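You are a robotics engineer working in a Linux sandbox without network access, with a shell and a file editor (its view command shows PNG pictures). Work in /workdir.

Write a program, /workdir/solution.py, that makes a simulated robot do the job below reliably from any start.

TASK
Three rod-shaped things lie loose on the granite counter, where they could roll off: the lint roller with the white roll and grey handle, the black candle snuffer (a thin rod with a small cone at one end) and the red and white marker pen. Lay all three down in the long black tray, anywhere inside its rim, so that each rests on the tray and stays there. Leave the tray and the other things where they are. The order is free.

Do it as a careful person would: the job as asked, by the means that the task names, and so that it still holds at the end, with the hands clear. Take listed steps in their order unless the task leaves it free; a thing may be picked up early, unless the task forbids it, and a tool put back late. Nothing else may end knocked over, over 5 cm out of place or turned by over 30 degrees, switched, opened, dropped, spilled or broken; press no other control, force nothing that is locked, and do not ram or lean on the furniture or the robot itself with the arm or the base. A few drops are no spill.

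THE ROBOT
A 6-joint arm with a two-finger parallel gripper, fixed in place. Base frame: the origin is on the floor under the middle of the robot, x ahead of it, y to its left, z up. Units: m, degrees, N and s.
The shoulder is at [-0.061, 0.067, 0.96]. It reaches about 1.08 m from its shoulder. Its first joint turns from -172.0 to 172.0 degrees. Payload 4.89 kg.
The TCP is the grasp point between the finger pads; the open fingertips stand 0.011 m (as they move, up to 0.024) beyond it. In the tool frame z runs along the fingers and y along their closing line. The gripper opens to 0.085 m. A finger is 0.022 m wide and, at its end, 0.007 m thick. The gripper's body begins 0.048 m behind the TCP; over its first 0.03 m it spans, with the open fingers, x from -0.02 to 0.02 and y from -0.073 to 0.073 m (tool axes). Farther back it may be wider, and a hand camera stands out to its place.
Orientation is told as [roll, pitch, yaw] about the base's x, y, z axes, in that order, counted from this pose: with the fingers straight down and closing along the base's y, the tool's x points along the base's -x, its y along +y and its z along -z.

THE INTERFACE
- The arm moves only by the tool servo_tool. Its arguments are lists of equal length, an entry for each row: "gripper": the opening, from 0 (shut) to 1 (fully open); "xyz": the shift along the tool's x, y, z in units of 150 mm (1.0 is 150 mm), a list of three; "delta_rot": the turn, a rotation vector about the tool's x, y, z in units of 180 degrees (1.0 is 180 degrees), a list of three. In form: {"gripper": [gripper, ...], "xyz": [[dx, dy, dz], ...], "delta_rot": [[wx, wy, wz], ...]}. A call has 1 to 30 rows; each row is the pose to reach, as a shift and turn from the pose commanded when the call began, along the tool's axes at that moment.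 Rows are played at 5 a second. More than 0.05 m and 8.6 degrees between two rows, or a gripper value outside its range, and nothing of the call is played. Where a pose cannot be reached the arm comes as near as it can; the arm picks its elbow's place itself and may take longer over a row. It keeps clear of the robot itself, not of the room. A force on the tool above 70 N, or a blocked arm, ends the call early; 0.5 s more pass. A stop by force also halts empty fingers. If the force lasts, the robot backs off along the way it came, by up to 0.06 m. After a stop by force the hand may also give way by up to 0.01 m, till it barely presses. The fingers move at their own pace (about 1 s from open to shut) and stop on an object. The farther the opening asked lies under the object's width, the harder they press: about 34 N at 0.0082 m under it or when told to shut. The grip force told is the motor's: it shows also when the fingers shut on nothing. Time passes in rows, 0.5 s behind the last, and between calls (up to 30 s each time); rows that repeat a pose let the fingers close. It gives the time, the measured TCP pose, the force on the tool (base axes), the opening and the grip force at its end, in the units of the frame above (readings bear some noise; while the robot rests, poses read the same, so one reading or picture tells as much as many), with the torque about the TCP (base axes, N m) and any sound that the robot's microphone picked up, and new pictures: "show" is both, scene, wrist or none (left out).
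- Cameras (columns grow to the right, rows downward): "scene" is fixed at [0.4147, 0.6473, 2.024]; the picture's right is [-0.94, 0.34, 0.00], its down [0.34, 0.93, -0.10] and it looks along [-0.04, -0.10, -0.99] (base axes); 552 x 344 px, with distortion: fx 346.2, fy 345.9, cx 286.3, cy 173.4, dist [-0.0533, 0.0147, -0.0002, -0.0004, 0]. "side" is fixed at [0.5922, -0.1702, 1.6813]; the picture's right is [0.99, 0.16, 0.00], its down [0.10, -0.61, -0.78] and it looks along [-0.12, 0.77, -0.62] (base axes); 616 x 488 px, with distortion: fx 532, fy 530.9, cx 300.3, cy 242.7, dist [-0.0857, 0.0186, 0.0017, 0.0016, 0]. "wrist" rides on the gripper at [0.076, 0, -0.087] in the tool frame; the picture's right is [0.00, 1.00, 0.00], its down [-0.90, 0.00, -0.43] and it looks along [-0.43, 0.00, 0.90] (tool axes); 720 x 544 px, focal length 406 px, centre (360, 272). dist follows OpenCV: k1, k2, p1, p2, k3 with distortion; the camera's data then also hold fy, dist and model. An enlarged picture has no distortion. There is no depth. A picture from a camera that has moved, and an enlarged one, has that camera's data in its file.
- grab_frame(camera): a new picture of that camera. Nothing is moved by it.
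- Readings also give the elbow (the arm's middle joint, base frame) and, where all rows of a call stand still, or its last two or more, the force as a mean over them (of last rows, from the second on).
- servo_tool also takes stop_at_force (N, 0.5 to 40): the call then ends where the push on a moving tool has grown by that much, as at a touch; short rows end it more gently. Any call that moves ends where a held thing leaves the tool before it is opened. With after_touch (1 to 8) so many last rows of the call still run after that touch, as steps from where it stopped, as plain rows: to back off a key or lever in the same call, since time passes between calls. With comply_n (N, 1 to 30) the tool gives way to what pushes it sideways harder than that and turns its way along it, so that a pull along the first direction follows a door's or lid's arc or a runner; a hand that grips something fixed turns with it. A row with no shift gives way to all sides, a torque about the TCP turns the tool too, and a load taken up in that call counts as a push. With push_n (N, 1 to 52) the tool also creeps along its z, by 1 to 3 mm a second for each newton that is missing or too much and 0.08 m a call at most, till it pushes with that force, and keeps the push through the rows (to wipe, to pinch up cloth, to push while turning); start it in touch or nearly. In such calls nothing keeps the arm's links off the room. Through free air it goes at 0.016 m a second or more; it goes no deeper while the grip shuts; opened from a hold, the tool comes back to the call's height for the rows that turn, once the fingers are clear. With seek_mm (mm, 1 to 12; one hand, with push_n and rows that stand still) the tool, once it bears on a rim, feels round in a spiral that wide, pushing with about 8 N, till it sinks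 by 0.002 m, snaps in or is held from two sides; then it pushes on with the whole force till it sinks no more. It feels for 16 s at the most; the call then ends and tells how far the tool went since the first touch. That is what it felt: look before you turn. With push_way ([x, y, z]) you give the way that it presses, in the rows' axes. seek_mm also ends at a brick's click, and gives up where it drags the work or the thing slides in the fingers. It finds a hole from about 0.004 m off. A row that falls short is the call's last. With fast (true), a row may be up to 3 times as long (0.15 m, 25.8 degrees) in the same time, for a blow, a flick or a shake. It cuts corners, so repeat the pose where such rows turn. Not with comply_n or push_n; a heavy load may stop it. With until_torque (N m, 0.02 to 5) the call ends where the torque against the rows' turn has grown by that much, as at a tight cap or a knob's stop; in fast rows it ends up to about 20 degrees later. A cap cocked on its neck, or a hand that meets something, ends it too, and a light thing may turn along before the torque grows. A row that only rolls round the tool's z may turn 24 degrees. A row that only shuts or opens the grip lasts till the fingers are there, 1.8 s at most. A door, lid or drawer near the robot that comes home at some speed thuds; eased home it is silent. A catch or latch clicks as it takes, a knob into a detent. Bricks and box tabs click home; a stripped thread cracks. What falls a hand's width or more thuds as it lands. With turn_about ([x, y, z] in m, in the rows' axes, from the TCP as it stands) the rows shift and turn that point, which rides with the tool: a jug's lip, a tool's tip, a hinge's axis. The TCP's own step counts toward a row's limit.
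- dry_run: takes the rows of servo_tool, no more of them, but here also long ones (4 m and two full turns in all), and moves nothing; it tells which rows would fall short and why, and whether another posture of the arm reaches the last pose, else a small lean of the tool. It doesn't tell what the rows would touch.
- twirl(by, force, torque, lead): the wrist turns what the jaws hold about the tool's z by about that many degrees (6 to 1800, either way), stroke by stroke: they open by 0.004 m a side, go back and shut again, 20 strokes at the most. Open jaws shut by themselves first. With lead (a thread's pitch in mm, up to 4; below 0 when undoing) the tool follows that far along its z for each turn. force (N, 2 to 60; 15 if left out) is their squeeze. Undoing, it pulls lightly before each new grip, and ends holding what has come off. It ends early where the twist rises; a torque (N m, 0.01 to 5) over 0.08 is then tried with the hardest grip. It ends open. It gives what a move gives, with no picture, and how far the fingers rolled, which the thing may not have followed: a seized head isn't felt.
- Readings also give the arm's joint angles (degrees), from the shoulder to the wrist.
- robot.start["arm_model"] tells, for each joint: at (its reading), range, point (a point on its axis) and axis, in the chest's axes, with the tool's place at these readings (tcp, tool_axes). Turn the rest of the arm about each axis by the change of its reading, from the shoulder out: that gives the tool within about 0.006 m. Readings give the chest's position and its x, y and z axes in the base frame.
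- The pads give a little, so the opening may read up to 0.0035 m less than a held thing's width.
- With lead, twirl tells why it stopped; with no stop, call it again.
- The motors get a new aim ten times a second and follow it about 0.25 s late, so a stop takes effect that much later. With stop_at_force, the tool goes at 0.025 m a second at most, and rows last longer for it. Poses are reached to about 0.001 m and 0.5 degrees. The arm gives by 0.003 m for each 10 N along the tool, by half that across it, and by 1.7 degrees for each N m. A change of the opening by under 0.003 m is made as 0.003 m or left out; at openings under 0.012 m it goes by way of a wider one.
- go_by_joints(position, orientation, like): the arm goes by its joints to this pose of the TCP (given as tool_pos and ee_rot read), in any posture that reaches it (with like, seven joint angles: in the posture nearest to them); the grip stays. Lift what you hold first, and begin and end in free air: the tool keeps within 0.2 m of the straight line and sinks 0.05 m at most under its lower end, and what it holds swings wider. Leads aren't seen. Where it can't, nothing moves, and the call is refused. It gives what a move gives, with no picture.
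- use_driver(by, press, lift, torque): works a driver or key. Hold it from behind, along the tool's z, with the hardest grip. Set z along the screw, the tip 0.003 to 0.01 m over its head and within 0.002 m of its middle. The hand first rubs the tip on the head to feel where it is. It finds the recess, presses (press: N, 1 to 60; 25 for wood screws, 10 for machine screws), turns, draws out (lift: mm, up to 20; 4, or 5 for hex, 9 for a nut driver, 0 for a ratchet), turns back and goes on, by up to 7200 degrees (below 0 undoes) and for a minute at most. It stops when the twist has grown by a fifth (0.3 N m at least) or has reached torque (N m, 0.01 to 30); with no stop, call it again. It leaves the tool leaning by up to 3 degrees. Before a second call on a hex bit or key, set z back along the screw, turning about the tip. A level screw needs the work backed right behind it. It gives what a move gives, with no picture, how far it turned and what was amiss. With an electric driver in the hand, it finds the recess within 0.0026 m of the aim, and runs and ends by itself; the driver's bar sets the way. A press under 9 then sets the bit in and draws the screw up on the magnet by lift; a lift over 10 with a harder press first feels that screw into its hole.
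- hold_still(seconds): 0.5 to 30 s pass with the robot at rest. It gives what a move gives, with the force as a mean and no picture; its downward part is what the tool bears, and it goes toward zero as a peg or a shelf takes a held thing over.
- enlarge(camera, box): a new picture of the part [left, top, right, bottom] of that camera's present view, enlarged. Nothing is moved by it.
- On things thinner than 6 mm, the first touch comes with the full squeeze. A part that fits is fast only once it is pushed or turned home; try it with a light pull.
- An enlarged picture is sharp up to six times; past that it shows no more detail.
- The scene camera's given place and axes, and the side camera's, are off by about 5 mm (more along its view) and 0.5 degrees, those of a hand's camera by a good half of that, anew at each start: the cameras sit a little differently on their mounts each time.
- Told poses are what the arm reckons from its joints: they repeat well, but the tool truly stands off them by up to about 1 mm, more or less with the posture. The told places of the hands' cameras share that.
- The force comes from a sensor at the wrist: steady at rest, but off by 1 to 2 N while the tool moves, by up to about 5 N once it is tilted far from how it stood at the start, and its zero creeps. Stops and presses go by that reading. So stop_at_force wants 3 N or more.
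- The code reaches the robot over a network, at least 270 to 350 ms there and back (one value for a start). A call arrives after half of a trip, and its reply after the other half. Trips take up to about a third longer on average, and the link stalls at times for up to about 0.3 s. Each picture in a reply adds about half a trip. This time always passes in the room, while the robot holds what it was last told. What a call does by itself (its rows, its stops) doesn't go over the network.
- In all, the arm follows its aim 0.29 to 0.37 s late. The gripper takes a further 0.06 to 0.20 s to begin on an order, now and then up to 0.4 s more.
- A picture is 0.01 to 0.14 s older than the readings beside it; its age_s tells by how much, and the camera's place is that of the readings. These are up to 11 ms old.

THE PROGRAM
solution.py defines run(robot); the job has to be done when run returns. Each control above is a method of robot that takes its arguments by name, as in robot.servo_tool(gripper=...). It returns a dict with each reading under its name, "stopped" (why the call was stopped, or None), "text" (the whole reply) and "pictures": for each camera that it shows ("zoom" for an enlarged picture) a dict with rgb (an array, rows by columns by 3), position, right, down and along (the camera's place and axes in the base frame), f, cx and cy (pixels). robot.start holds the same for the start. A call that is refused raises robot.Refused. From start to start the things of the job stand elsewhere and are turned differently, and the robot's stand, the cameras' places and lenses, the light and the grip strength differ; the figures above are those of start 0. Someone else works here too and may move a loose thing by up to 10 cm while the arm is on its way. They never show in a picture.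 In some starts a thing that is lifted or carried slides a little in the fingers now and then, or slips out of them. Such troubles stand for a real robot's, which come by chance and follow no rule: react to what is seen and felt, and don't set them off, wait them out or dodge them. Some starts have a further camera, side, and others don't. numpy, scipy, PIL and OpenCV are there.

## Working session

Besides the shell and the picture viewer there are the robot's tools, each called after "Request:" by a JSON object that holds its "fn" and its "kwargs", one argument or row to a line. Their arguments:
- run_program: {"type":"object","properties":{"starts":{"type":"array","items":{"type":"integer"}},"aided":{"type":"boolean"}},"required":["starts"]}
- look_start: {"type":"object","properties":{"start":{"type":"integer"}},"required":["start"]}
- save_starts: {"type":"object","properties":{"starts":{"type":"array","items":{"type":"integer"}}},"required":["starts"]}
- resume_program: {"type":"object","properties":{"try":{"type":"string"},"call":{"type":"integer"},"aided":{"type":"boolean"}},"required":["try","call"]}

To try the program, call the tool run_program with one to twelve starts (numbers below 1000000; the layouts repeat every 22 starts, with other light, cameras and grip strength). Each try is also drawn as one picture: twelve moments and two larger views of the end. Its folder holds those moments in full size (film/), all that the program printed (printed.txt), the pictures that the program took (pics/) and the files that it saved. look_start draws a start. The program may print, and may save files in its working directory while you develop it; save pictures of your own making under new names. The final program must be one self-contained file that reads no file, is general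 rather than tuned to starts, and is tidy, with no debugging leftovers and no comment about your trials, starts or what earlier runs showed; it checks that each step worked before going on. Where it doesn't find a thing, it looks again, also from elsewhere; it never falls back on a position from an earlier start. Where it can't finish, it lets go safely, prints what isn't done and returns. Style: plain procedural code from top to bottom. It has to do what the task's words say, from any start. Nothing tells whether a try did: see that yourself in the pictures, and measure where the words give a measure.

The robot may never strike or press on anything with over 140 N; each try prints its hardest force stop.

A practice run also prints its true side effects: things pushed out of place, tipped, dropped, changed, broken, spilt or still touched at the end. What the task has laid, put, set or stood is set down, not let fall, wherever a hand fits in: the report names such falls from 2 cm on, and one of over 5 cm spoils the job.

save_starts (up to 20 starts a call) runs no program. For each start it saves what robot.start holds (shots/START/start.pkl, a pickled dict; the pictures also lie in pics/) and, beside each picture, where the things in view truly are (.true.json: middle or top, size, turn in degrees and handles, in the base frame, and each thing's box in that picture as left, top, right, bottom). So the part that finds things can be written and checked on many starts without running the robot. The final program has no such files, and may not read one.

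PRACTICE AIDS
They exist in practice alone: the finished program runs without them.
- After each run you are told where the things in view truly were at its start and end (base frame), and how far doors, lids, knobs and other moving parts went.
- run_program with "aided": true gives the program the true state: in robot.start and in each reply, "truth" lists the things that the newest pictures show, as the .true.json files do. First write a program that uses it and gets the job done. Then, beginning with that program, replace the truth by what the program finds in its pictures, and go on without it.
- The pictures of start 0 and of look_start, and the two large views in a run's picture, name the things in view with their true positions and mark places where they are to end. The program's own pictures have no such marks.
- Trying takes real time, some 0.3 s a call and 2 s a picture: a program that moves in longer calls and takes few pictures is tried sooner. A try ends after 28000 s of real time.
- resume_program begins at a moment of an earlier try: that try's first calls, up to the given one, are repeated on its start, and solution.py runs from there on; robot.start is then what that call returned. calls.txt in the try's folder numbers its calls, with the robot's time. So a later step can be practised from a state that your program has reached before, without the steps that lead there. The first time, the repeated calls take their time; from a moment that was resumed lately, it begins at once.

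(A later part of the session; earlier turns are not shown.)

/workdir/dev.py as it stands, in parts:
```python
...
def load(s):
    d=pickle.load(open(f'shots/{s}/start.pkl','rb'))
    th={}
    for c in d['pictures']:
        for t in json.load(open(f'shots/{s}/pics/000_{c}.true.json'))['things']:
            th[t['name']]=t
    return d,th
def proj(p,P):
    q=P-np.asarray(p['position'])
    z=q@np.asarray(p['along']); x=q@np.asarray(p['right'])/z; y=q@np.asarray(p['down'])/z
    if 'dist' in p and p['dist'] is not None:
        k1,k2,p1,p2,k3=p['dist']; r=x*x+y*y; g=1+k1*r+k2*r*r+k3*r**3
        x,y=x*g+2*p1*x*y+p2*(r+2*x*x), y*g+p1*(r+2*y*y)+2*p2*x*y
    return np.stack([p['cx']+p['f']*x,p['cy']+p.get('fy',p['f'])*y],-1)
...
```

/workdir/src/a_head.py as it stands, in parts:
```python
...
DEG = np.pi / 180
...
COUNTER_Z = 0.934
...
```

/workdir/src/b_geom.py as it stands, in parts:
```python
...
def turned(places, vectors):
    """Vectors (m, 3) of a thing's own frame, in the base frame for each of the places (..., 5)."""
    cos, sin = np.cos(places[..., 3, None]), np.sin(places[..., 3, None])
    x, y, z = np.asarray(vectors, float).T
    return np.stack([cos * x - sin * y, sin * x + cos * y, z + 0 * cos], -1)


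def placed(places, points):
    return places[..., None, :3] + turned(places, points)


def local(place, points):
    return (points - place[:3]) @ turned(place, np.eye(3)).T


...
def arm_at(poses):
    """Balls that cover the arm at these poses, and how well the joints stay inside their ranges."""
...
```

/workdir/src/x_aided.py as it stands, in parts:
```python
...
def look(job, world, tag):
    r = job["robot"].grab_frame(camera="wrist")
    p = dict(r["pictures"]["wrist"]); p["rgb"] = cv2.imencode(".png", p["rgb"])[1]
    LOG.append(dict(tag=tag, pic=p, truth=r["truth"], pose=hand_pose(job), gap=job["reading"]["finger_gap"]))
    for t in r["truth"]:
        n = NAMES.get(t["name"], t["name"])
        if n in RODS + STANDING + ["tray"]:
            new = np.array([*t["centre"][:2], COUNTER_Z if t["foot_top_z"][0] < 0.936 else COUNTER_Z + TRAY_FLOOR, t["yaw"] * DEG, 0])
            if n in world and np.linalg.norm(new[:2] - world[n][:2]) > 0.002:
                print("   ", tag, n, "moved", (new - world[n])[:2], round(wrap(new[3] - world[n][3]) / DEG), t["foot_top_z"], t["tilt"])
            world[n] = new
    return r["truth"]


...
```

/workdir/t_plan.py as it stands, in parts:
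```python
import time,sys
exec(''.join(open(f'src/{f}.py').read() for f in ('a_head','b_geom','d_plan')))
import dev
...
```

View /workdir/runs/006_start11/film.png

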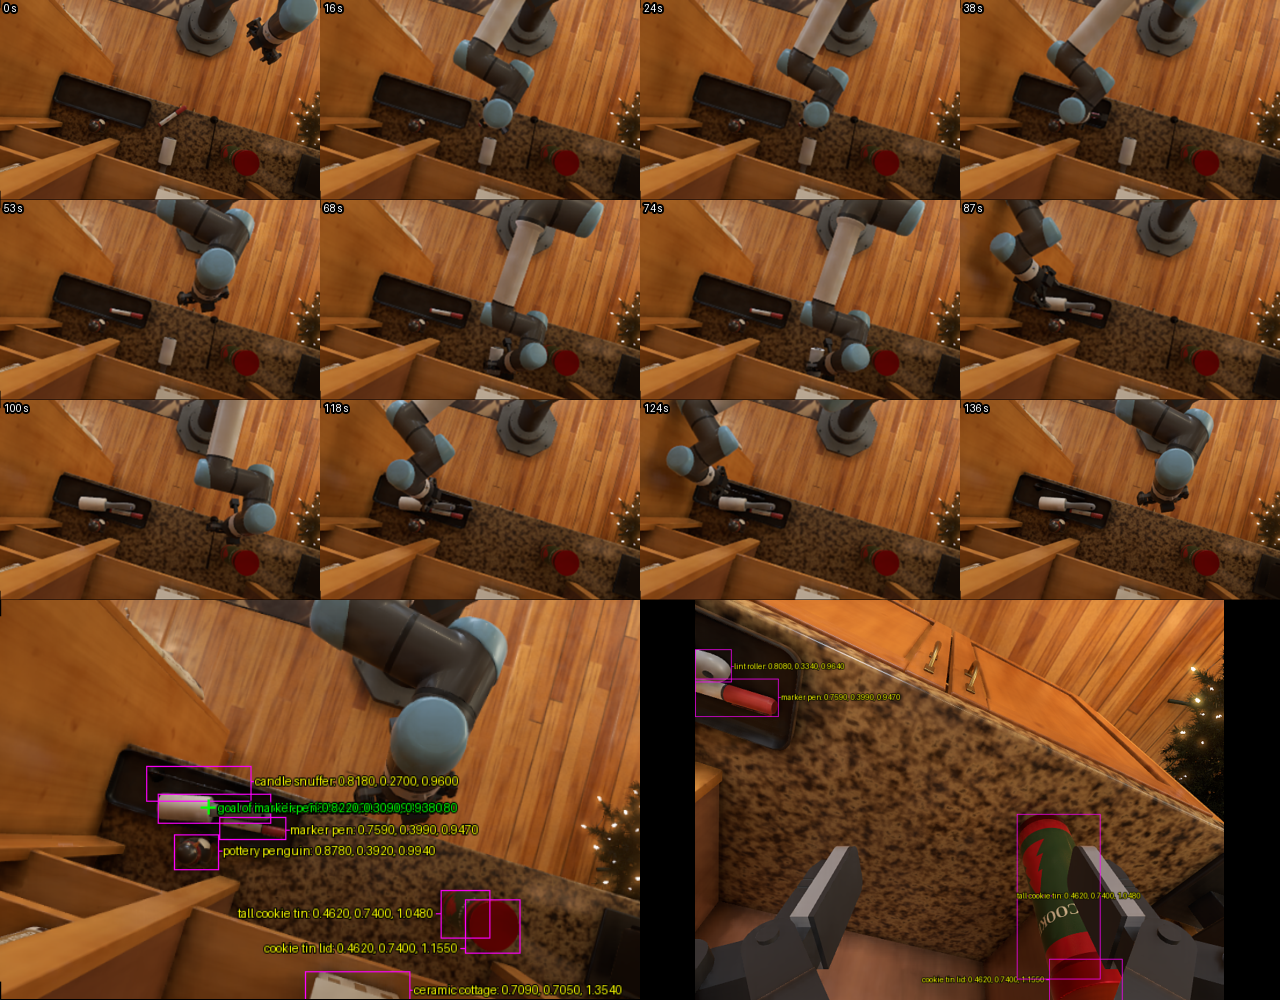

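```bash
cd /workdir && cat > w1.py <<'E'
exec(''.join(open(f'src/{f}.py').read() for f in ('a_head','b_geom','d_plan')))
import pickle,dev
np.set_printoptions(precision=3,suppress=True,linewidth=200)
D=pickle.load(open('runs/006_start11/log.pkl','rb')); c=D['counter']
for e in D['log']:
    if e['tag'].startswith('above'):
        b,s=arm_at(e['pose'][None]); print(e['tag'],e['pose']); print(local(c,b[0,:,:3]))
# draw wall on scene pictures
ims=[]
for s in (0,1,5,9,11,12):
    d,th=dev.load(s); r=dev.ref(s); c=np.array([*dev.xy(r[0]-.294,r[1]-.073),COUNTER_Z,-45*DEG,0])
    p=d['pictures']['scene']; im=cv2.resize(p['rgb'][...,::-1],None,fx=1.6,fy=1.6,interpolation=cv2.INTER_CUBIC)
    for y in np.arange(-1.2,.3,.2):
        P=placed(c,[[.584,y,z] for z in np.linspace(-.934,.5,20)]); uv=dev.proj(p,P)*1.6
        cv2.polylines(im,[uv.astype(np.int32)],False,(255,255,0),1); cv2.putText(im,f'{y:.1f}',tuple(uv[0].astype(int).tolist()),0,.4,(255,255,255))
    for z in (-.934,0):
        P=placed(c,[[.584,y,z] for y in np.linspace(-1.2,.2,20)]); uv=dev.proj(p,P)*1.6
        cv2.polylines(im,[uv.astype(np.int32)],False,(0,255,0),1)
    ims.append(im)
cv2.imwrite('v/a.png',np.vstack([np.hstack(ims[i:i+2]) for i in (0,2,4)]))
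print(d['arm_model'])
E
python w1.py
```

```text
above marker pen [ 0.758  0.399  0.997 -0.681  0.003 -0.005]
[[ 0.163  0.045  0.304]
 [ 0.142 -0.     0.304]
 [ 0.132 -0.023  0.304]
 [ 0.197 -0.025  0.304]
 [ 0.257 -0.053  0.304]
 [ 0.28  -0.064  0.304]
 [ 0.233 -0.107  0.307]
 [ 0.209 -0.16   0.311]
 [ 0.177 -0.232  0.315]
 [ 0.137 -0.321  0.321]]
above lint roller [ 0.829  0.302  1.004  2.413 -0.363 -0.352]
[[ 0.358 -0.04   0.283]
 [ 0.325 -0.078  0.283]
 [ 0.309 -0.097  0.283]
 [ 0.371 -0.118  0.283]
 [ 0.421 -0.162  0.283]
 [ 0.44  -0.178  0.283]
 [ 0.383 -0.206  0.29 ]
 [ 0.345 -0.25   0.297]
 [ 0.294 -0.309  0.306]
 [ 0.231 -0.383  0.317]]
above candle snuffer [ 0.845  0.246  1.016  2.434 -0.124 -0.176]
[[ 0.367 -0.019  0.32 ]
 [ 0.334 -0.057  0.322]
 [ 0.318 -0.076  0.323]
 [ 0.38  -0.096  0.322]
 [ 0.431 -0.14   0.322]
 [ 0.45  -0.156  0.322]
 [ 0.393 -0.185  0.32 ]
 [ 0.355 -0.23   0.317]
 [ 0.305 -0.29   0.314]
 [ 0.242 -0.365  0.31 ]]
{'at': [-5.05, -4.81, 0.0, 85.65, 80.86, 90.01, -5.08], 'range': [[-170.0, 170.0], [-95.0, 112.0], [0.0, 0.0], [2.0, 164.0], [-66.0, 273.0], [-170.0, 170.0], [-175.0, 175.0]], 'point': [[0.06, 0.0, 0.0], [0.0721, 0.1375, 0.0], [0.0721, 0.1375, 0.0], [0.0251, 0.0101, 0.4235], [0.4106, -0.0239, 0.4859], [0.4218, 0.1026, 0.4859], [0.5215, 0.0938, 0.386]], 'axis': [[0.0, 0.0, 1.0], [0.088, 0.9961, 0.0], [0.0, 0.0, 0.0], [0.088, 0.9961, 0.0], [-0.088, -0.9961, 0.0], [-0.9961, 0.088, -0.0004], [0.0004, -0.0001, -1.0]], 'slides': [False, False, False, False, False, False, False], 'tcp': [0.5215, 0.0937, 0.2439], 'tool_axes': [[-1.0, -0.0006, -0.0004], [-0.0006, 1.0, -0.0001], [0.0004, -0.0001, -1.0]]}
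```

View /workdir/v/a.png

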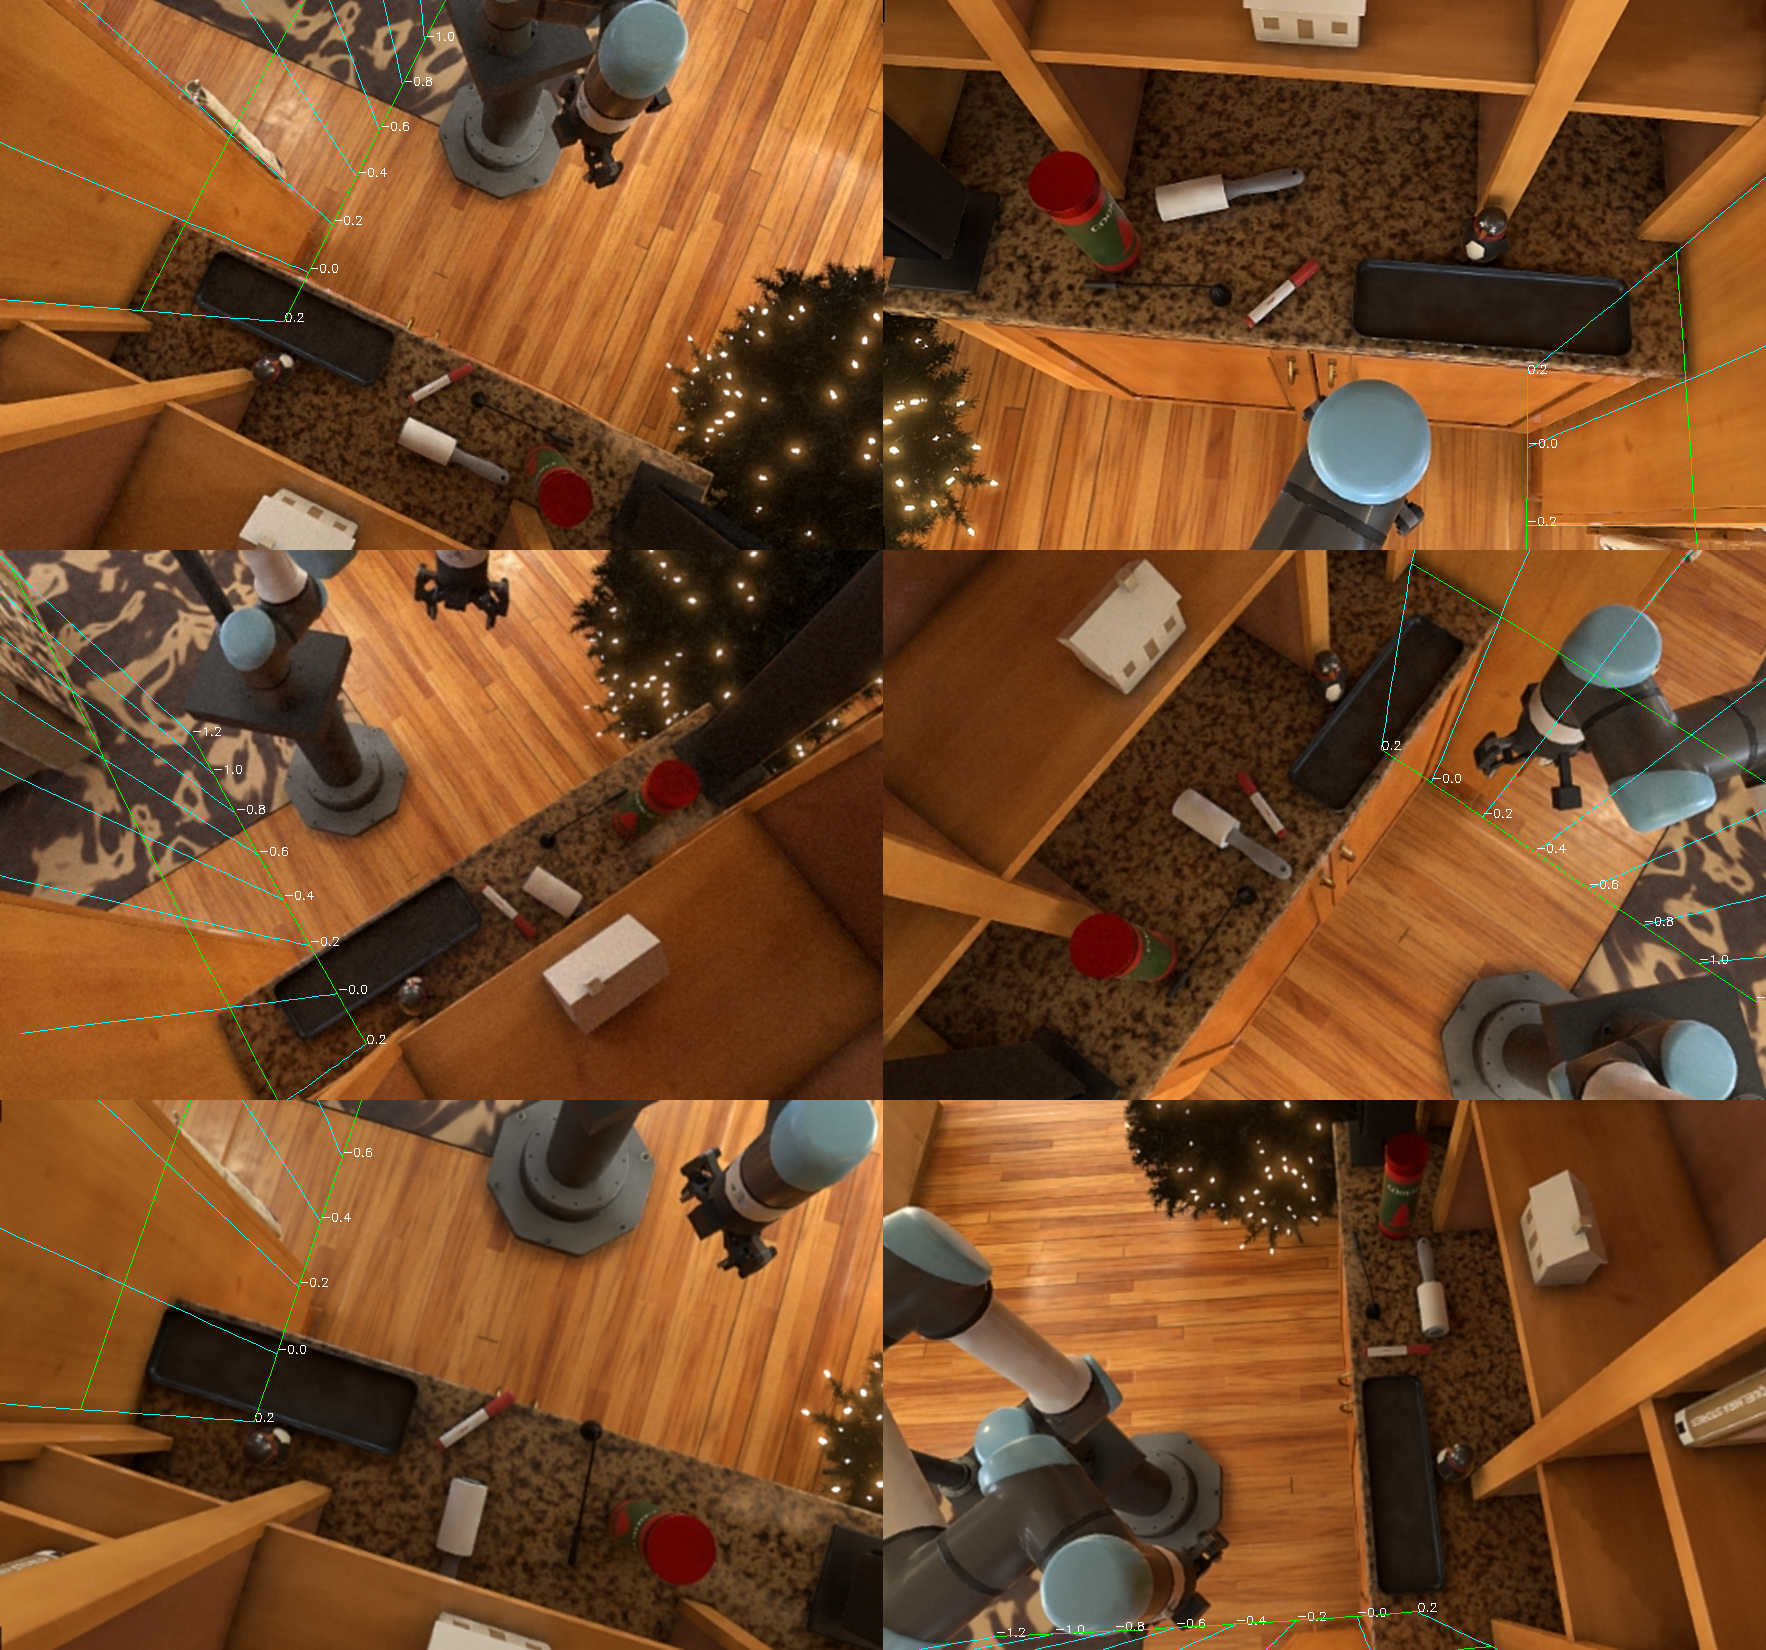

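```bash
cd /workdir && cat > w2.py <<'E'
import pickle,glob,json,dev,numpy as np
for s in range(22):
    th={}
    for f in glob.glob(f'runs/00[456]_start{s}/log.pkl'):
        for e in pickle.load(open(f,'rb'))['log']:
            for t in e['truth']: th.setdefault(t['name'],t)
    for k in (s,s+22):
        if k<40:
            for n,t in dev.load(k)[1].items(): th.setdefault(n,t)
    g=lambda n: np.round(dev.ad(*th[n].get('centre',th[n].get('top'))[:2]),3) if n in th else None
    print(s,'cott',g('ceramic cottage'),'tin',g('tall cookie tin'),'tray',g('black tray'),'peng',g('pottery penguin'), [n for n in th if n not in ('ceramic cottage','tall cookie tin','black tray','pottery penguin','lint roller','marker pen','candle snuffer','cookie tin lid','long black tray')])
E
python w2.py; ls runs/006_start11/ runs/006_start11/film runs/006_start11/pics | head -80
```

```text
0 cott [-0.097  1.05 ] tin [-0.419  0.9  ] tray [0.14 0.85] peng [0.122 0.948] ['left stocking holder', 'stocking loop', 'large pine cone']
1 cott [0.003 0.95 ] tin [-0.289  0.8  ] tray [0.271 0.75 ] peng [0.252 0.848] ['left stocking holder']
2 cott [0.002 0.95 ] tin [-0.275  0.8  ] tray [0.285 0.75 ] peng [0.267 0.848] ['left stocking holder']
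3 cott [-0.047  1.   ] tin [-0.376  0.85 ] tray [0.027 0.882] peng [0.165 0.897] []
4 cott [-0.047  1.05 ] tin [-0.344  0.9  ] tray [0.216 0.85 ] peng [0.197 0.948] ['left stocking holder']
5 cott [-0.097  0.95 ] tin [-0.415  0.8  ] tray [0.145 0.75 ] peng [0.125 0.848] ['left stocking holder']
6 cott [0.003 0.95 ] tin [-0.279  0.8  ] tray [0.281 0.75 ] peng [0.262 0.848] ['left stocking holder']
7 cott [-0.047  1.   ] tin [-0.315  0.85 ] tray [0.244 0.8  ] peng [0.225 0.898] ['left stocking holder']
8 cott [-0.047  0.95 ] tin [-0.314  0.8  ] tray [0.246 0.75 ] peng [0.228 0.848] ['left stocking holder']
9 cott [0.003 0.95 ] tin [-0.305  0.8  ] tray [0.255 0.75 ] peng [0.237 0.848] []
10 cott [0.003 1.   ] tin [-0.274  0.85 ] tray [0.286 0.8  ] peng [0.267 0.898] ['left stocking holder']
11 cott [0.003 1.   ] tin [-0.197  0.85 ] tray [0.363 0.8  ] peng [0.344 0.898] ['left stocking holder', 'stocking loop']
12 cott [-0.098  0.95 ] tin [-0.416  0.8  ] tray [0.144 0.75 ] peng [0.125 0.848] ['left stocking holder']
13 cott [-0.098  1.   ] tin [-0.384  0.851] tray [0.175 0.8  ] peng [0.157 0.898] ['left stocking holder']
14 cott [0.003 1.   ] tin [-0.308  0.85 ] tray [0.251 0.8  ] peng [0.232 0.898] ['left stocking holder', 'stocking loop']
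15 cott [0.003 1.049] tin [-0.307  0.899] tray [0.252 0.85 ] peng [0.234 0.948] ['large pine cone']
16 cott [-0.047  1.05 ] tin [-0.348  0.899] tray [0.212 0.85 ] peng [0.194 0.948] []
17 cott [-0.047  0.95 ] tin [-0.351  0.8  ] tray [0.209 0.75 ] peng [0.19  0.848] []
18 cott [-0.097  0.95 ] tin [-0.374  0.8  ] tray [0.186 0.75 ] peng [0.166 0.848] ['left stocking holder']
19 cott [-0.047  1.05 ] tin [-0.35  0.9 ] tray [0.21  0.851] peng [0.191 0.948] ['left stocking holder']
20 cott [-0.047  1.   ] tin [-0.338  0.85 ] tray [0.222 0.8  ] peng [0.204 0.898] ['left stocking holder']
21 cott [-0.048  1.   ] tin [-0.359  0.85 ] tray [0.199 0.8  ] peng [0.181 0.898] ['left stocking holder']
runs/006_start11/:
calls.txt
film
film.png
log.pkl
pics
printed.txt
solution.py

runs/006_start11/film:
00_0s.png
01_16s.png
02_24s.png
03_38s.png
04_53s.png
05_68s.png
06_74s.png
07_87s.png
08_100s.png
09_118s.png
10_124s.png
11_136s.png

runs/006_start11/pics:
000_scene.json
000_scene.png
000_side.json
000_side.png
000_wrist.json
000_wrist.png
002_wrist.json
002_wrist.png
005_wrist.json
005_wrist.png
007_wrist.json
007_wrist.png
010_wrist.json
010_wrist.png
015_wrist.json
015_wrist.png
017_wrist.json
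017_wrist.png
021_wrist.json
021_wrist.png
025_wrist.json
025_wrist.png
030_wrist.json
030_wrist.png
032_wrist.json
032_wrist.png
035_wrist.json
035_wrist.png
037_wrist.json
037_wrist.png
040_wrist.json
040_wrist.png
045_wrist.json
045_wrist.png
047_wrist.json
047_wrist.png
053_wrist.json
053_wrist.png
058_wrist.json
058_wrist.png
061_wrist.json
061_wrist.png
063_wrist.json
063_wrist.png
066_wrist.json
066_wrist.png
071_wrist.json
071_wrist.png
073_wrist.json
073_wrist.png
078_wrist.json
078_wrist.png
083_wrist.json
083_wrist.png
086_wrist.json
086_wrist.png
```

```bash
cd /workdir && cat > data.py <<'E'
import pickle,glob,cv2,numpy as np,dev
DEG=np.pi/180
COTT={0:(-.097,1.05),1:(.003,.95),2:(.003,.95),3:(-.047,1),4:(-.047,1.05),5:(-.097,.95),6:(.003,.95),7:(-.047,1),8:(-.047,.95),9:(.003,.95),10:(.003,1),11:(.003,1),12:(-.097,.95),13:(-.097,1),14:(.003,1),15:(.003,1.05),16:(-.047,1.05),17:(-.047,.95),18:(-.097,.95),19:(-.047,1.05),20:(-.047,1),21:(-.047,1)}
NAMES = {"long black tray": "tray", "tall cookie tin": "cookie tin", "pottery penguin": "penguin"}
def counter(s):
    a,d=COTT[s%22]; return np.array([*dev.xy(a-.026,d-.273),.934,-45*DEG,0,0])
def log(s,pat='00[456]'):
    L=pickle.load(open(sorted(glob.glob(f'runs/{pat}_start{s}/log.pkl'))[-1],'rb'))['log']
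    for e in L:
        e['pic']['rgb']=cv2.imdecode(e['pic']['rgb'],1)
        e['T']={NAMES.get(t['name'],t['name']):t for t in e['truth']}
    return L
E
cat > w3.py <<'E'
import data,cv2,numpy as np
ims=[]
for s in range(22):
    L=data.log(s); ims.append(cv2.resize(L[0]['pic']['rgb'][...,::-1],(384,290),interpolation=cv2.INTER_AREA).copy()); cv2.putText(ims[-1],str(s),(3,14),0,.5,(0,255,255),1)
while len(ims)%5: ims.append(ims[0]*0)
cv2.imwrite('v/a.png',np.vstack([np.hstack(ims[i:i+5]) for i in range(0,25,5)]))
print({k:v for k,v in L[0]['pic'].items() if k!='rgb'})
E
python w3.py
```

```text
{'position': array([0.4383, 0.4304, 1.2922]), 'right': array([-0.7076,  0.7067, -0.0016]), 'down': array([0.5592, 0.5613, 0.6101]), 'along': array([ 0.432 ,  0.4308, -0.7924]), 'f': 406.1, 'cx': 360.0, 'cy': 272.0, 'age_s': 0.038}
```

View /workdir/v/a.png

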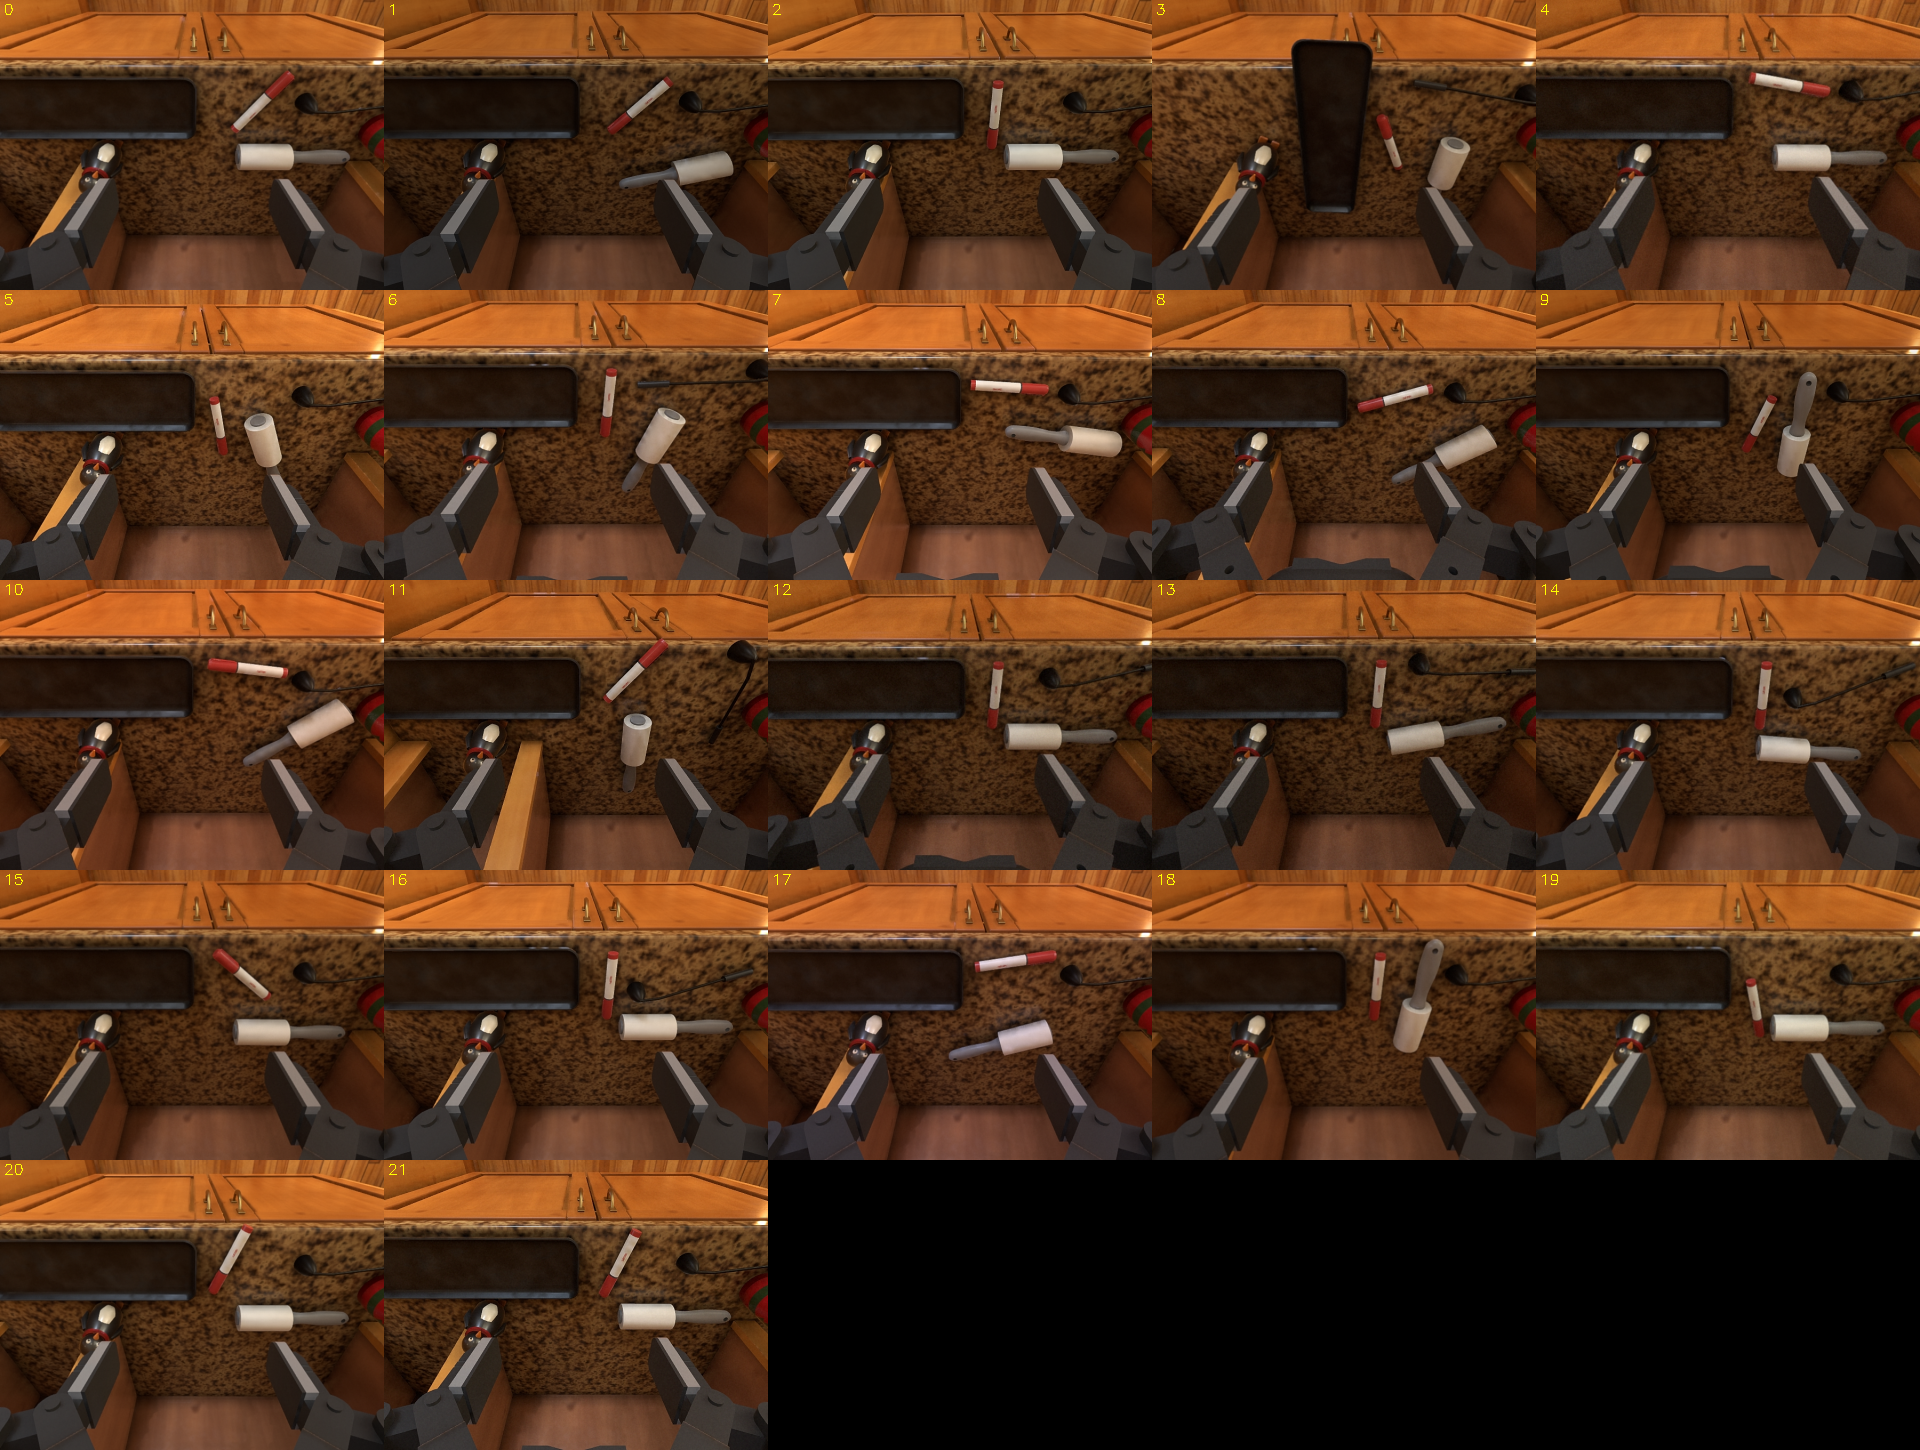

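```bash
cd /workdir && cat > w4.py <<'E'
exec(''.join(open(f'src/{f}.py').read() for f in ('a_head','b_geom')))
import data,dev,pickle
import matplotlib; matplotlib.use('Agg'); import matplotlib.pyplot as plt
E
python w4.py; python - <<'E'
import pickle,json
d=pickle.load(open('/workdir/shots/5/start.pkl','rb'))
for c,p in d['pictures'].items(): print(c,{k:v for k,v in p.items() if k!='rgb'})
print([k for k in d])
import glob
for s in range(40):
    d=pickle.load(open(f'/workdir/shots/{s}/start.pkl','rb')); w=d['pictures']['wrist']; print(s,w['f'],w['rgb'].shape,'dist' in w, list(d['pictures']), d['tool_pos'], d['ee_rot'])
E
```

```text
scene {'position': array([0.6432, 0.5784, 1.9775]), 'right': array([-0.2044,  0.9789,  0.    ]), 'down': array([ 0.9424,  0.1968, -0.2706]), 'along': array([-0.2649, -0.0553, -0.9627]), 'f': 335.7, 'cx': 286.3, 'cy': 173.4, 'fy': 335.4, 'dist': array([-0.0533,  0.0147, -0.0002, -0.0004,  0.    ]), 'model': 'radial', 'age_s': 0.072}
wrist {'position': array([0.0095, 0.467 , 1.3144]), 'right': array([-2.e-04,  1.e+00, -1.e-03]), 'down': array([9.025e-01, 6.000e-04, 4.308e-01]), 'along': array([ 4.308e-01, -7.000e-04, -9.025e-01]), 'f': 406.1, 'cx': 360.0, 'cy': 272.0, 'age_s': 0.088}
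side {'position': array([-0.0828,  0.6544,  1.8128]), 'right': array([-0.2357, -0.9718,  0.    ]), 'down': array([-0.8121,  0.1969, -0.5492]), 'along': array([ 0.5337, -0.1294, -0.8357]), 'f': 544.5, 'cx': 300.3, 'cy': 242.7, 'fy': 543.4, 'dist': array([-0.0857,  0.0186,  0.0017,  0.0016,  0.    ]), 'model': 'radial', 'age_s': 0.08}
['stopped', 'text', 'time_s', 'tool_pos', 'ee_rot', 'contact_force', 'moment', 'finger_gap', 'gripper_force', 'joint angles', 'elbow', 'chest position', 'chest axes', 'pictures', 'arm_model']
0 406.1 (544, 720, 3) False ['scene', 'wrist', 'side'] [0.155, 0.4481, 1.264] [0.0, 0.0, 0.1]
1 406.1 (544, 720, 3) False ['scene', 'wrist', 'side'] [0.4145, 0.2817, 1.2064] [0.0, 0.0, 0.0]
2 406.1 (544, 720, 3) False ['scene', 'wrist', 'side'] [0.4606, 0.1135, 1.2367] [0.0, -0.2, 0.1]
3 406.1 (544, 720, 3) False ['scene', 'wrist', 'side'] [0.3369, 0.1925, 1.2308] [0.0, 0.1, 0.0]
4 406.1 (544, 720, 3) False ['scene', 'wrist', 'side'] [0.0082, 0.3875, 1.2458] [0.1, 0.0, 0.0]
5 406.1 (544, 720, 3) False ['scene', 'wrist', 'side'] [0.0855, 0.4667, 1.2277] [0.0, 0.0, 0.0]
6 406.1 (544, 720, 3) False ['scene', 'wrist', 'side'] [0.4481, 0.168, 1.2444] [-0.1, 0.0, 0.0]
7 406.1 (544, 720, 3) False ['scene', 'wrist', 'side'] [0.0058, 0.5119, 1.1732] [0.0, 0.1, 0.0]
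8 406.1 (544, 720, 3) False ['scene', 'wrist', 'side'] [0.1428, 0.4522, 1.2506] [0.0, 0.0, -0.1]
9 406.1 (544, 720, 3) False ['scene', 'wrist', 'side'] [0.4907, 0.2135, 1.1974] [0.0, -0.1, 0.0]
10 406.1 (544, 720, 3) False ['scene', 'wrist', 'side'] [0.1836, 0.4364, 1.234] [-0.1, 0.0, 0.0]
11 406.1 (544, 720, 3) False ['scene', 'wrist', 'side'] [0.2463, 0.4207, 1.1621] [0.0, 0.0, 0.0]
12 406.1 (544, 720, 3) False ['scene', 'wrist', 'side'] [0.5216, 0.094, 1.2039] [0.0, 0.0, 0.1]
13 406.1 (544, 720, 3) False ['scene', 'wrist', 'side'] [0.3974, 0.2069, 1.1921] [0.0, -0.1, 0.0]
14 406.1 (544, 720, 3) False ['scene', 'wrist', 'side'] [0.5497, -0.0145, 1.1629] [0.0, 0.0, 0.1]
15 406.1 (544, 720, 3) False ['scene', 'wrist', 'side'] [0.0087, 0.4741, 1.2201] [0.1, 0.0, 0.0]
16 406.1 (544, 720, 3) False ['scene', 'wrist', 'side'] [0.0037, 0.3877, 1.2672] [0.0, 0.0, 0.0]
17 406.1 (544, 720, 3) False ['scene', 'wrist', 'side'] [0.2196, 0.5156, 1.178] [0.0, 0.0, 0.0]
18 406.1 (544, 720, 3) False ['scene', 'wrist', 'side'] [0.0972, 0.4597, 1.1743] [0.0, 0.0, 0.0]
19 406.1 (544, 720, 3) False ['scene', 'wrist', 'side'] [0.4955, 0.1636, 1.2349] [0.0, 0.0, 0.0]
20 406.1 (544, 720, 3) False ['scene', 'wrist', 'side'] [0.5375, 0.2582, 1.1658] [0.0, 0.0, 0.1]
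21 406.1 (544, 720, 3) False ['scene', 'wrist', 'side'] [0.4644, 0.0972, 1.2454] [0.0, -0.1, 0.0]
22 406.1 (544, 720, 3) False ['scene', 'wrist', 'side'] [0.5587, 0.0491, 1.1991] [0.0, -0.1, 0.0]
23 406.1 (544, 720, 3) False ['scene', 'wrist', 'side'] [0.404, 0.3572, 1.1649] [0.0, 0.0, 0.0]
24 406.1 (544, 720, 3) False ['scene', 'wrist', 'side'] [0.0532, 0.4605, 1.1975] [0.0, 0.0, 0.1]
25 406.1 (544, 720, 3) False ['scene', 'wrist', 'side'] [0.069, 0.4556, 1.2188] [0.0, 0.0, 0.0]
26 406.1 (544, 720, 3) False ['scene', 'wrist', 'side'] [0.0536, 0.4711, 1.205] [-0.1, 0.1, -0.1]
27 406.1 (544, 720, 3) False ['scene', 'wrist', 'side'] [0.439, 0.1726, 1.2171] [0.0, 0.0, 0.0]
28 406.1 (544, 720, 3) False ['scene', 'wrist', 'side'] [0.066, 0.4698, 1.2248] [0.0, 0.0, 0.0]
29 406.1 (544, 720, 3) False ['scene', 'wrist', 'side'] [0.0773, 0.4753, 1.1634] [0.0, 0.0, 0.0]
30 406.1 (544, 720, 3) False ['scene', 'wrist', 'side'] [0.422, 0.2172, 1.2537] [0.0, 0.0, 0.0]
31 406.1 (544, 720, 3) False ['scene', 'wrist', 'side'] [0.238, 0.4098, 1.2496] [-0.1, 0.1, 0.1]
32 406.1 (544, 720, 3) False ['scene', 'wrist', 'side'] [0.3688, 0.2976, 1.2677] [0.1, 0.0, 0.0]
33 406.1 (544, 720, 3) False ['scene', 'wrist', 'side'] [0.5198, 0.0188, 1.2326] [0.0, 0.0, 0.1]
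34 406.1 (544, 720, 3) False ['scene', 'wrist', 'side'] [0.134, 0.4192, 1.1637] [-0.1, 0.0, -0.1]
35 406.1 (544, 720, 3) False ['scene', 'wrist', 'side'] [0.127, 0.5277, 1.1672] [0.0, 0.0, 0.0]
36 406.1 (544, 720, 3) False ['scene', 'wrist', 'side'] [0.4551, 0.1732, 1.2235] [-0.1, 0.0, 0.0]
37 406.1 (544, 720, 3) False ['scene', 'wrist', 'side'] [0.5479, 0.1144, 1.163] [0.0, 0.0, 0.0]
38 406.1 (544, 720, 3) False ['scene', 'wrist', 'side'] [0.3987, 0.394, 1.1828] [-0.1, 0.1, 0.0]
39 406.1 (544, 720, 3) False ['scene', 'wrist', 'side'] [0.4597, 0.0951, 1.2469] [0.0, 0.0, 0.0]Traceback (most recent call last):
  File "/workdir/w4.py", line 3, in <module>
    import matplotlib; matplotlib.use('Agg'); import matplotlib.pyplot as plt
    ^^^^^^^^^^^^^^^^^
ModuleNotFoundError: No module named 'matplotlib'
```

```bash
cd /workdir && cat > w5.py <<'E'
exec(''.join(open(f'src/{f}.py').read() for f in ('a_head','b_geom')))
import data,dev,pickle,time
np.set_printoptions(precision=2,suppress=True,linewidth=200)
def mounted(p,c):
    A=np.array([p['right'],p['down'],p['along']]).T
    return dict(p,position=p['position']+A@c[:3],axes=A@Rotation.from_rotvec(c[3:6]).as_matrix(),f=p['f']*(1+(c[6] if len(c)>6 else 0)))
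def project(v,P):
    q=(P-v['position'])@v['axes']; return q[...,:2]/q[...,2:]*v['f']+[v['cx'],v['cy']]
def back(v,uv):
    ray=np.c_[(uv-[v['cx'],v['cy']])/v['f'],np.ones(len(uv))]@v['axes'].T
    return v['position']+ray*((COUNTER_Z-v['position'][2])/ray[:,2:])
def matches(pics,counter):
    X,Y=np.meshgrid(np.arange(-.4,.55,.001),np.arange(0,.4,.001))
    P=placed(counter,np.stack([X,Y,0*X],-1).reshape(-1,3)).reshape(*X.shape,3)
    UV=[project(mounted(p,np.zeros(6)),P).astype(np.float32) for p in pics]
    O=[cv2.remap(np.log(cv2.cvtColor(p['rgb'],cv2.COLOR_RGB2GRAY).astype(np.float32)+8),uv,None,cv2.INTER_CUBIC,borderValue=3) for p,uv in zip(pics,UV)]
    O=[cv2.GaussianBlur(o,(0,0),1)-cv2.GaussianBlur(o,(0,0),6) for o in O]
    M=[]
    for i,j in itertools.combinations(range(len(pics)),2):
        A=[];B=[]
        for y in range(36,X.shape[0]-36,25):
          for x in range(36,X.shape[1]-36,25):
            T=O[i][y-16:y+17,x-16:x+17]
            if T.std()<.04 or T.std()>.3: continue
            m=cv2.matchTemplate(O[j][y-36:y+37,x-36:x+37],T,cv2.TM_CCOEFF_NORMED)
            _,v,_,(u,k)=cv2.minMaxLoc(m)
            if v>.85 and 0<u<40 and 0<k<40:
                du=.5*(m[k,u-1]-m[k,u+1])/(m[k,u-1]-2*v+m[k,u+1]); dk=.5*(m[k-1,u]-m[k+1,u])/(m[k-1,u]-2*v+m[k+1,u])
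                A.append(P[y,x]);B.append(P[y,x]+turned(counter,[[(u+du-20)*.001,(k+dk-20)*.001,0]])[0])
        if A: M.append((i,j,project(mounted(pics[i],np.zeros(6)),np.array(A)),project(mounted(pics[j],np.zeros(6)),np.array(B))))
    return M
def solve(pics,M,n=6):
    def f(c):
        V=[mounted(p,c) for p in pics]
        return np.concatenate([(back(V[i],A)-back(V[j],B))[:,:2].ravel() for i,j,A,B in M])*1000
    s=least_squares(f,np.zeros(n),loss='cauchy',f_scale=.5,x_scale=.003); return s.x,np.median(abs(s.fun))
if __name__=='__main__':
  C={}
  for s in range(22):
    L=data.log(s); c=data.counter(s)
    pics=[e['pic'] for e in L if e['tag'].split()[0] in('survey','hover','laid')]
    M=matches(pics,c); M3=[m for m in M if m[1]<3]
    a=solve(pics,M3); b=solve(pics,M); f=solve(pics,M,7)
    print(s,sum(len(m[2]) for m in M3),a[0]*1000,round(a[1],2),'|',sum(len(m[2]) for m in M),b[0]*1000,round(b[1],2),'|',f[0][[2,6]]*1000,round(f[1],2))
    C[s]=b[0]
  pickle.dump(C,open('v/cal.pkl','wb'))
E
python w5.py
```

```text
0 402 [-2.91  4.78 -0.2   1.47 -9.88  7.04] 0.15 | 1169 [-0.27  0.84  1.08  1.81 -3.1  -1.66] 0.24 | [0.91 0.46] 0.24
1 410 [ 2.53  3.18  3.22 -2.7   3.3  -5.66] 0.07 | 938 [-0.02  0.93  4.   -2.07 -0.57  0.77] 0.17 | [ 4.13 -0.36] 0.17
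2 384 [  6.17  -3.31   5.41   4.06  10.3  -14.88] 0.13 | 1049 [ 0.23  1.61  3.92  3.78 -0.65  1.24] 0.26 | [ 4.36 -1.27] 0.24
3 281 [  6.52  -6.92   6.48  -1.68  14.99 -13.59] 0.16 | 1486 [ 3.28 -2.84  5.08 -0.44  5.91 -1.64] 0.27 | [5.   0.29] 0.27
4 371 [  1.39  -0.36   5.15   6.35  10.02 -15.1 ] 0.12 | 1366 [-2.07  2.67  4.    5.25  3.33 -5.38] 0.21 | [ 4.06 -0.19] 0.2
5 394 [ 3.12 -4.23 -5.07  2.93 -0.47 -3.63] 0.12 | 2129 [ 1.23 -2.82 -5.61  1.88 -0.7  -1.26] 0.23 | [-5.44 -0.54] 0.23
6 384 [ 2.84  1.49  2.65 -3.12  1.34 -3.97] 0.13 | 1141 [ 1.08  3.82  1.88 -2.91  0.48 -1.09] 0.18 | [1.65 0.66] 0.18
7 423 [ 3.4   0.7  -3.09  2.76 -1.85  0.82] 0.09 | 983 [ 4.15  1.85 -3.29  3.74  2.18 -3.61] 0.19 | [-3.44  0.43] 0.19
8 378 [  4.78   2.91  -6.8    0.57   7.46 -15.81] 0.11 | 1069 [ 0.59  3.28 -7.08 -0.42 -1.16 -3.54] 0.19 | [-6.99 -0.22] 0.19
9 375 [ 4.28 -3.04 -2.03 -5.99  5.3  -2.74] 0.15 | 1269 [ 2.25  2.4  -3.89 -6.39  4.44  0.11] 0.28 | [-4.03  0.4 ] 0.27
10 411 [ 4.28  2.83 -0.35 -6.3   5.1  -6.66] 0.08 | 818 [ 2.73 -0.23  0.36 -7.68  2.97 -2.98] 0.2 | [-0.38  1.84] 0.19
11 328 [-1.37  8.4  -2.07  1.1   4.26 -3.32] 0.1 | 1982 [-2.46  1.51  0.06  0.93  4.19 -1.8 ] 0.23 | [-0.45  1.54] 0.22
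12 356 [ 1.09  3.74 -5.43  1.39  1.6  -4.1 ] 0.13 | 1075 [-1.01  3.06 -5.17  3.43 -1.79  1.44] 0.18 | [-5.78  1.7 ] 0.19
13 348 [ 1.75  3.2   0.44 -0.42 -3.43 -3.36] 0.14 | 1135 [ 0.46  1.84  0.97 -1.38 -4.5  -0.73] 0.21 | [ 1.5  -1.64] 0.19
14 377 [  1.48  -4.05   2.49   0.25   6.1  -10.58] 0.15 | 1204 [-1.   -0.13  1.46  1.14  2.24 -4.43] 0.19 | [ 1.78 -0.89] 0.18
15 395 [ 2.08 -4.41  5.67 -0.95  1.17  0.75] 0.12 | 802 [ 2.42 -0.33  4.38 -1.38  2.74 -0.99] 0.18 | [ 4.41 -0.07] 0.18
16 377 [-3.13 -1.93  2.13 -1.69 -4.93  9.7 ] 0.08 | 1116 [ 0.01 -0.96  1.82 -2.94  2.63 -0.57] 0.21 | [1.82 0.01] 0.21
17 398 [  1.37  -5.6   -2.2   -0.83  11.26 -13.09] 0.15 | 1007 [-1.63 -2.56 -3.27 -1.83  5.68 -4.37] 0.21 | [-3.12 -0.45] 0.22
18 420 [  5.25  -2.42   1.89  -1.03   9.26 -11.23] 0.13 | 1269 [ 0.32 -4.06  2.43 -3.56  0.59  2.61] 0.27 | [ 3.07 -2.  ] 0.25
19 399 [ 3.71  0.8   0.12 -2.62  3.53 -9.03] 0.11 | 1935 [ 1.12 -2.16  1.08 -3.43 -1.23 -1.8 ] 0.24 | [ 1.32 -0.72] 0.24
20 410 [  3.66  -0.18  -2.48   1.3    8.71 -15.69] 0.14 | 1053 [-0.46 -0.83 -2.34  1.88  0.8  -3.72] 0.21 | [-2.7   1.01] 0.21
21 359 [ 1.62  6.37 -3.97  1.3   1.05 -2.17] 0.09 | 1398 [ 0.95  1.41 -2.4   1.11  0.58 -0.86] 0.17 | [-2.39 -0.05] 0.17
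```

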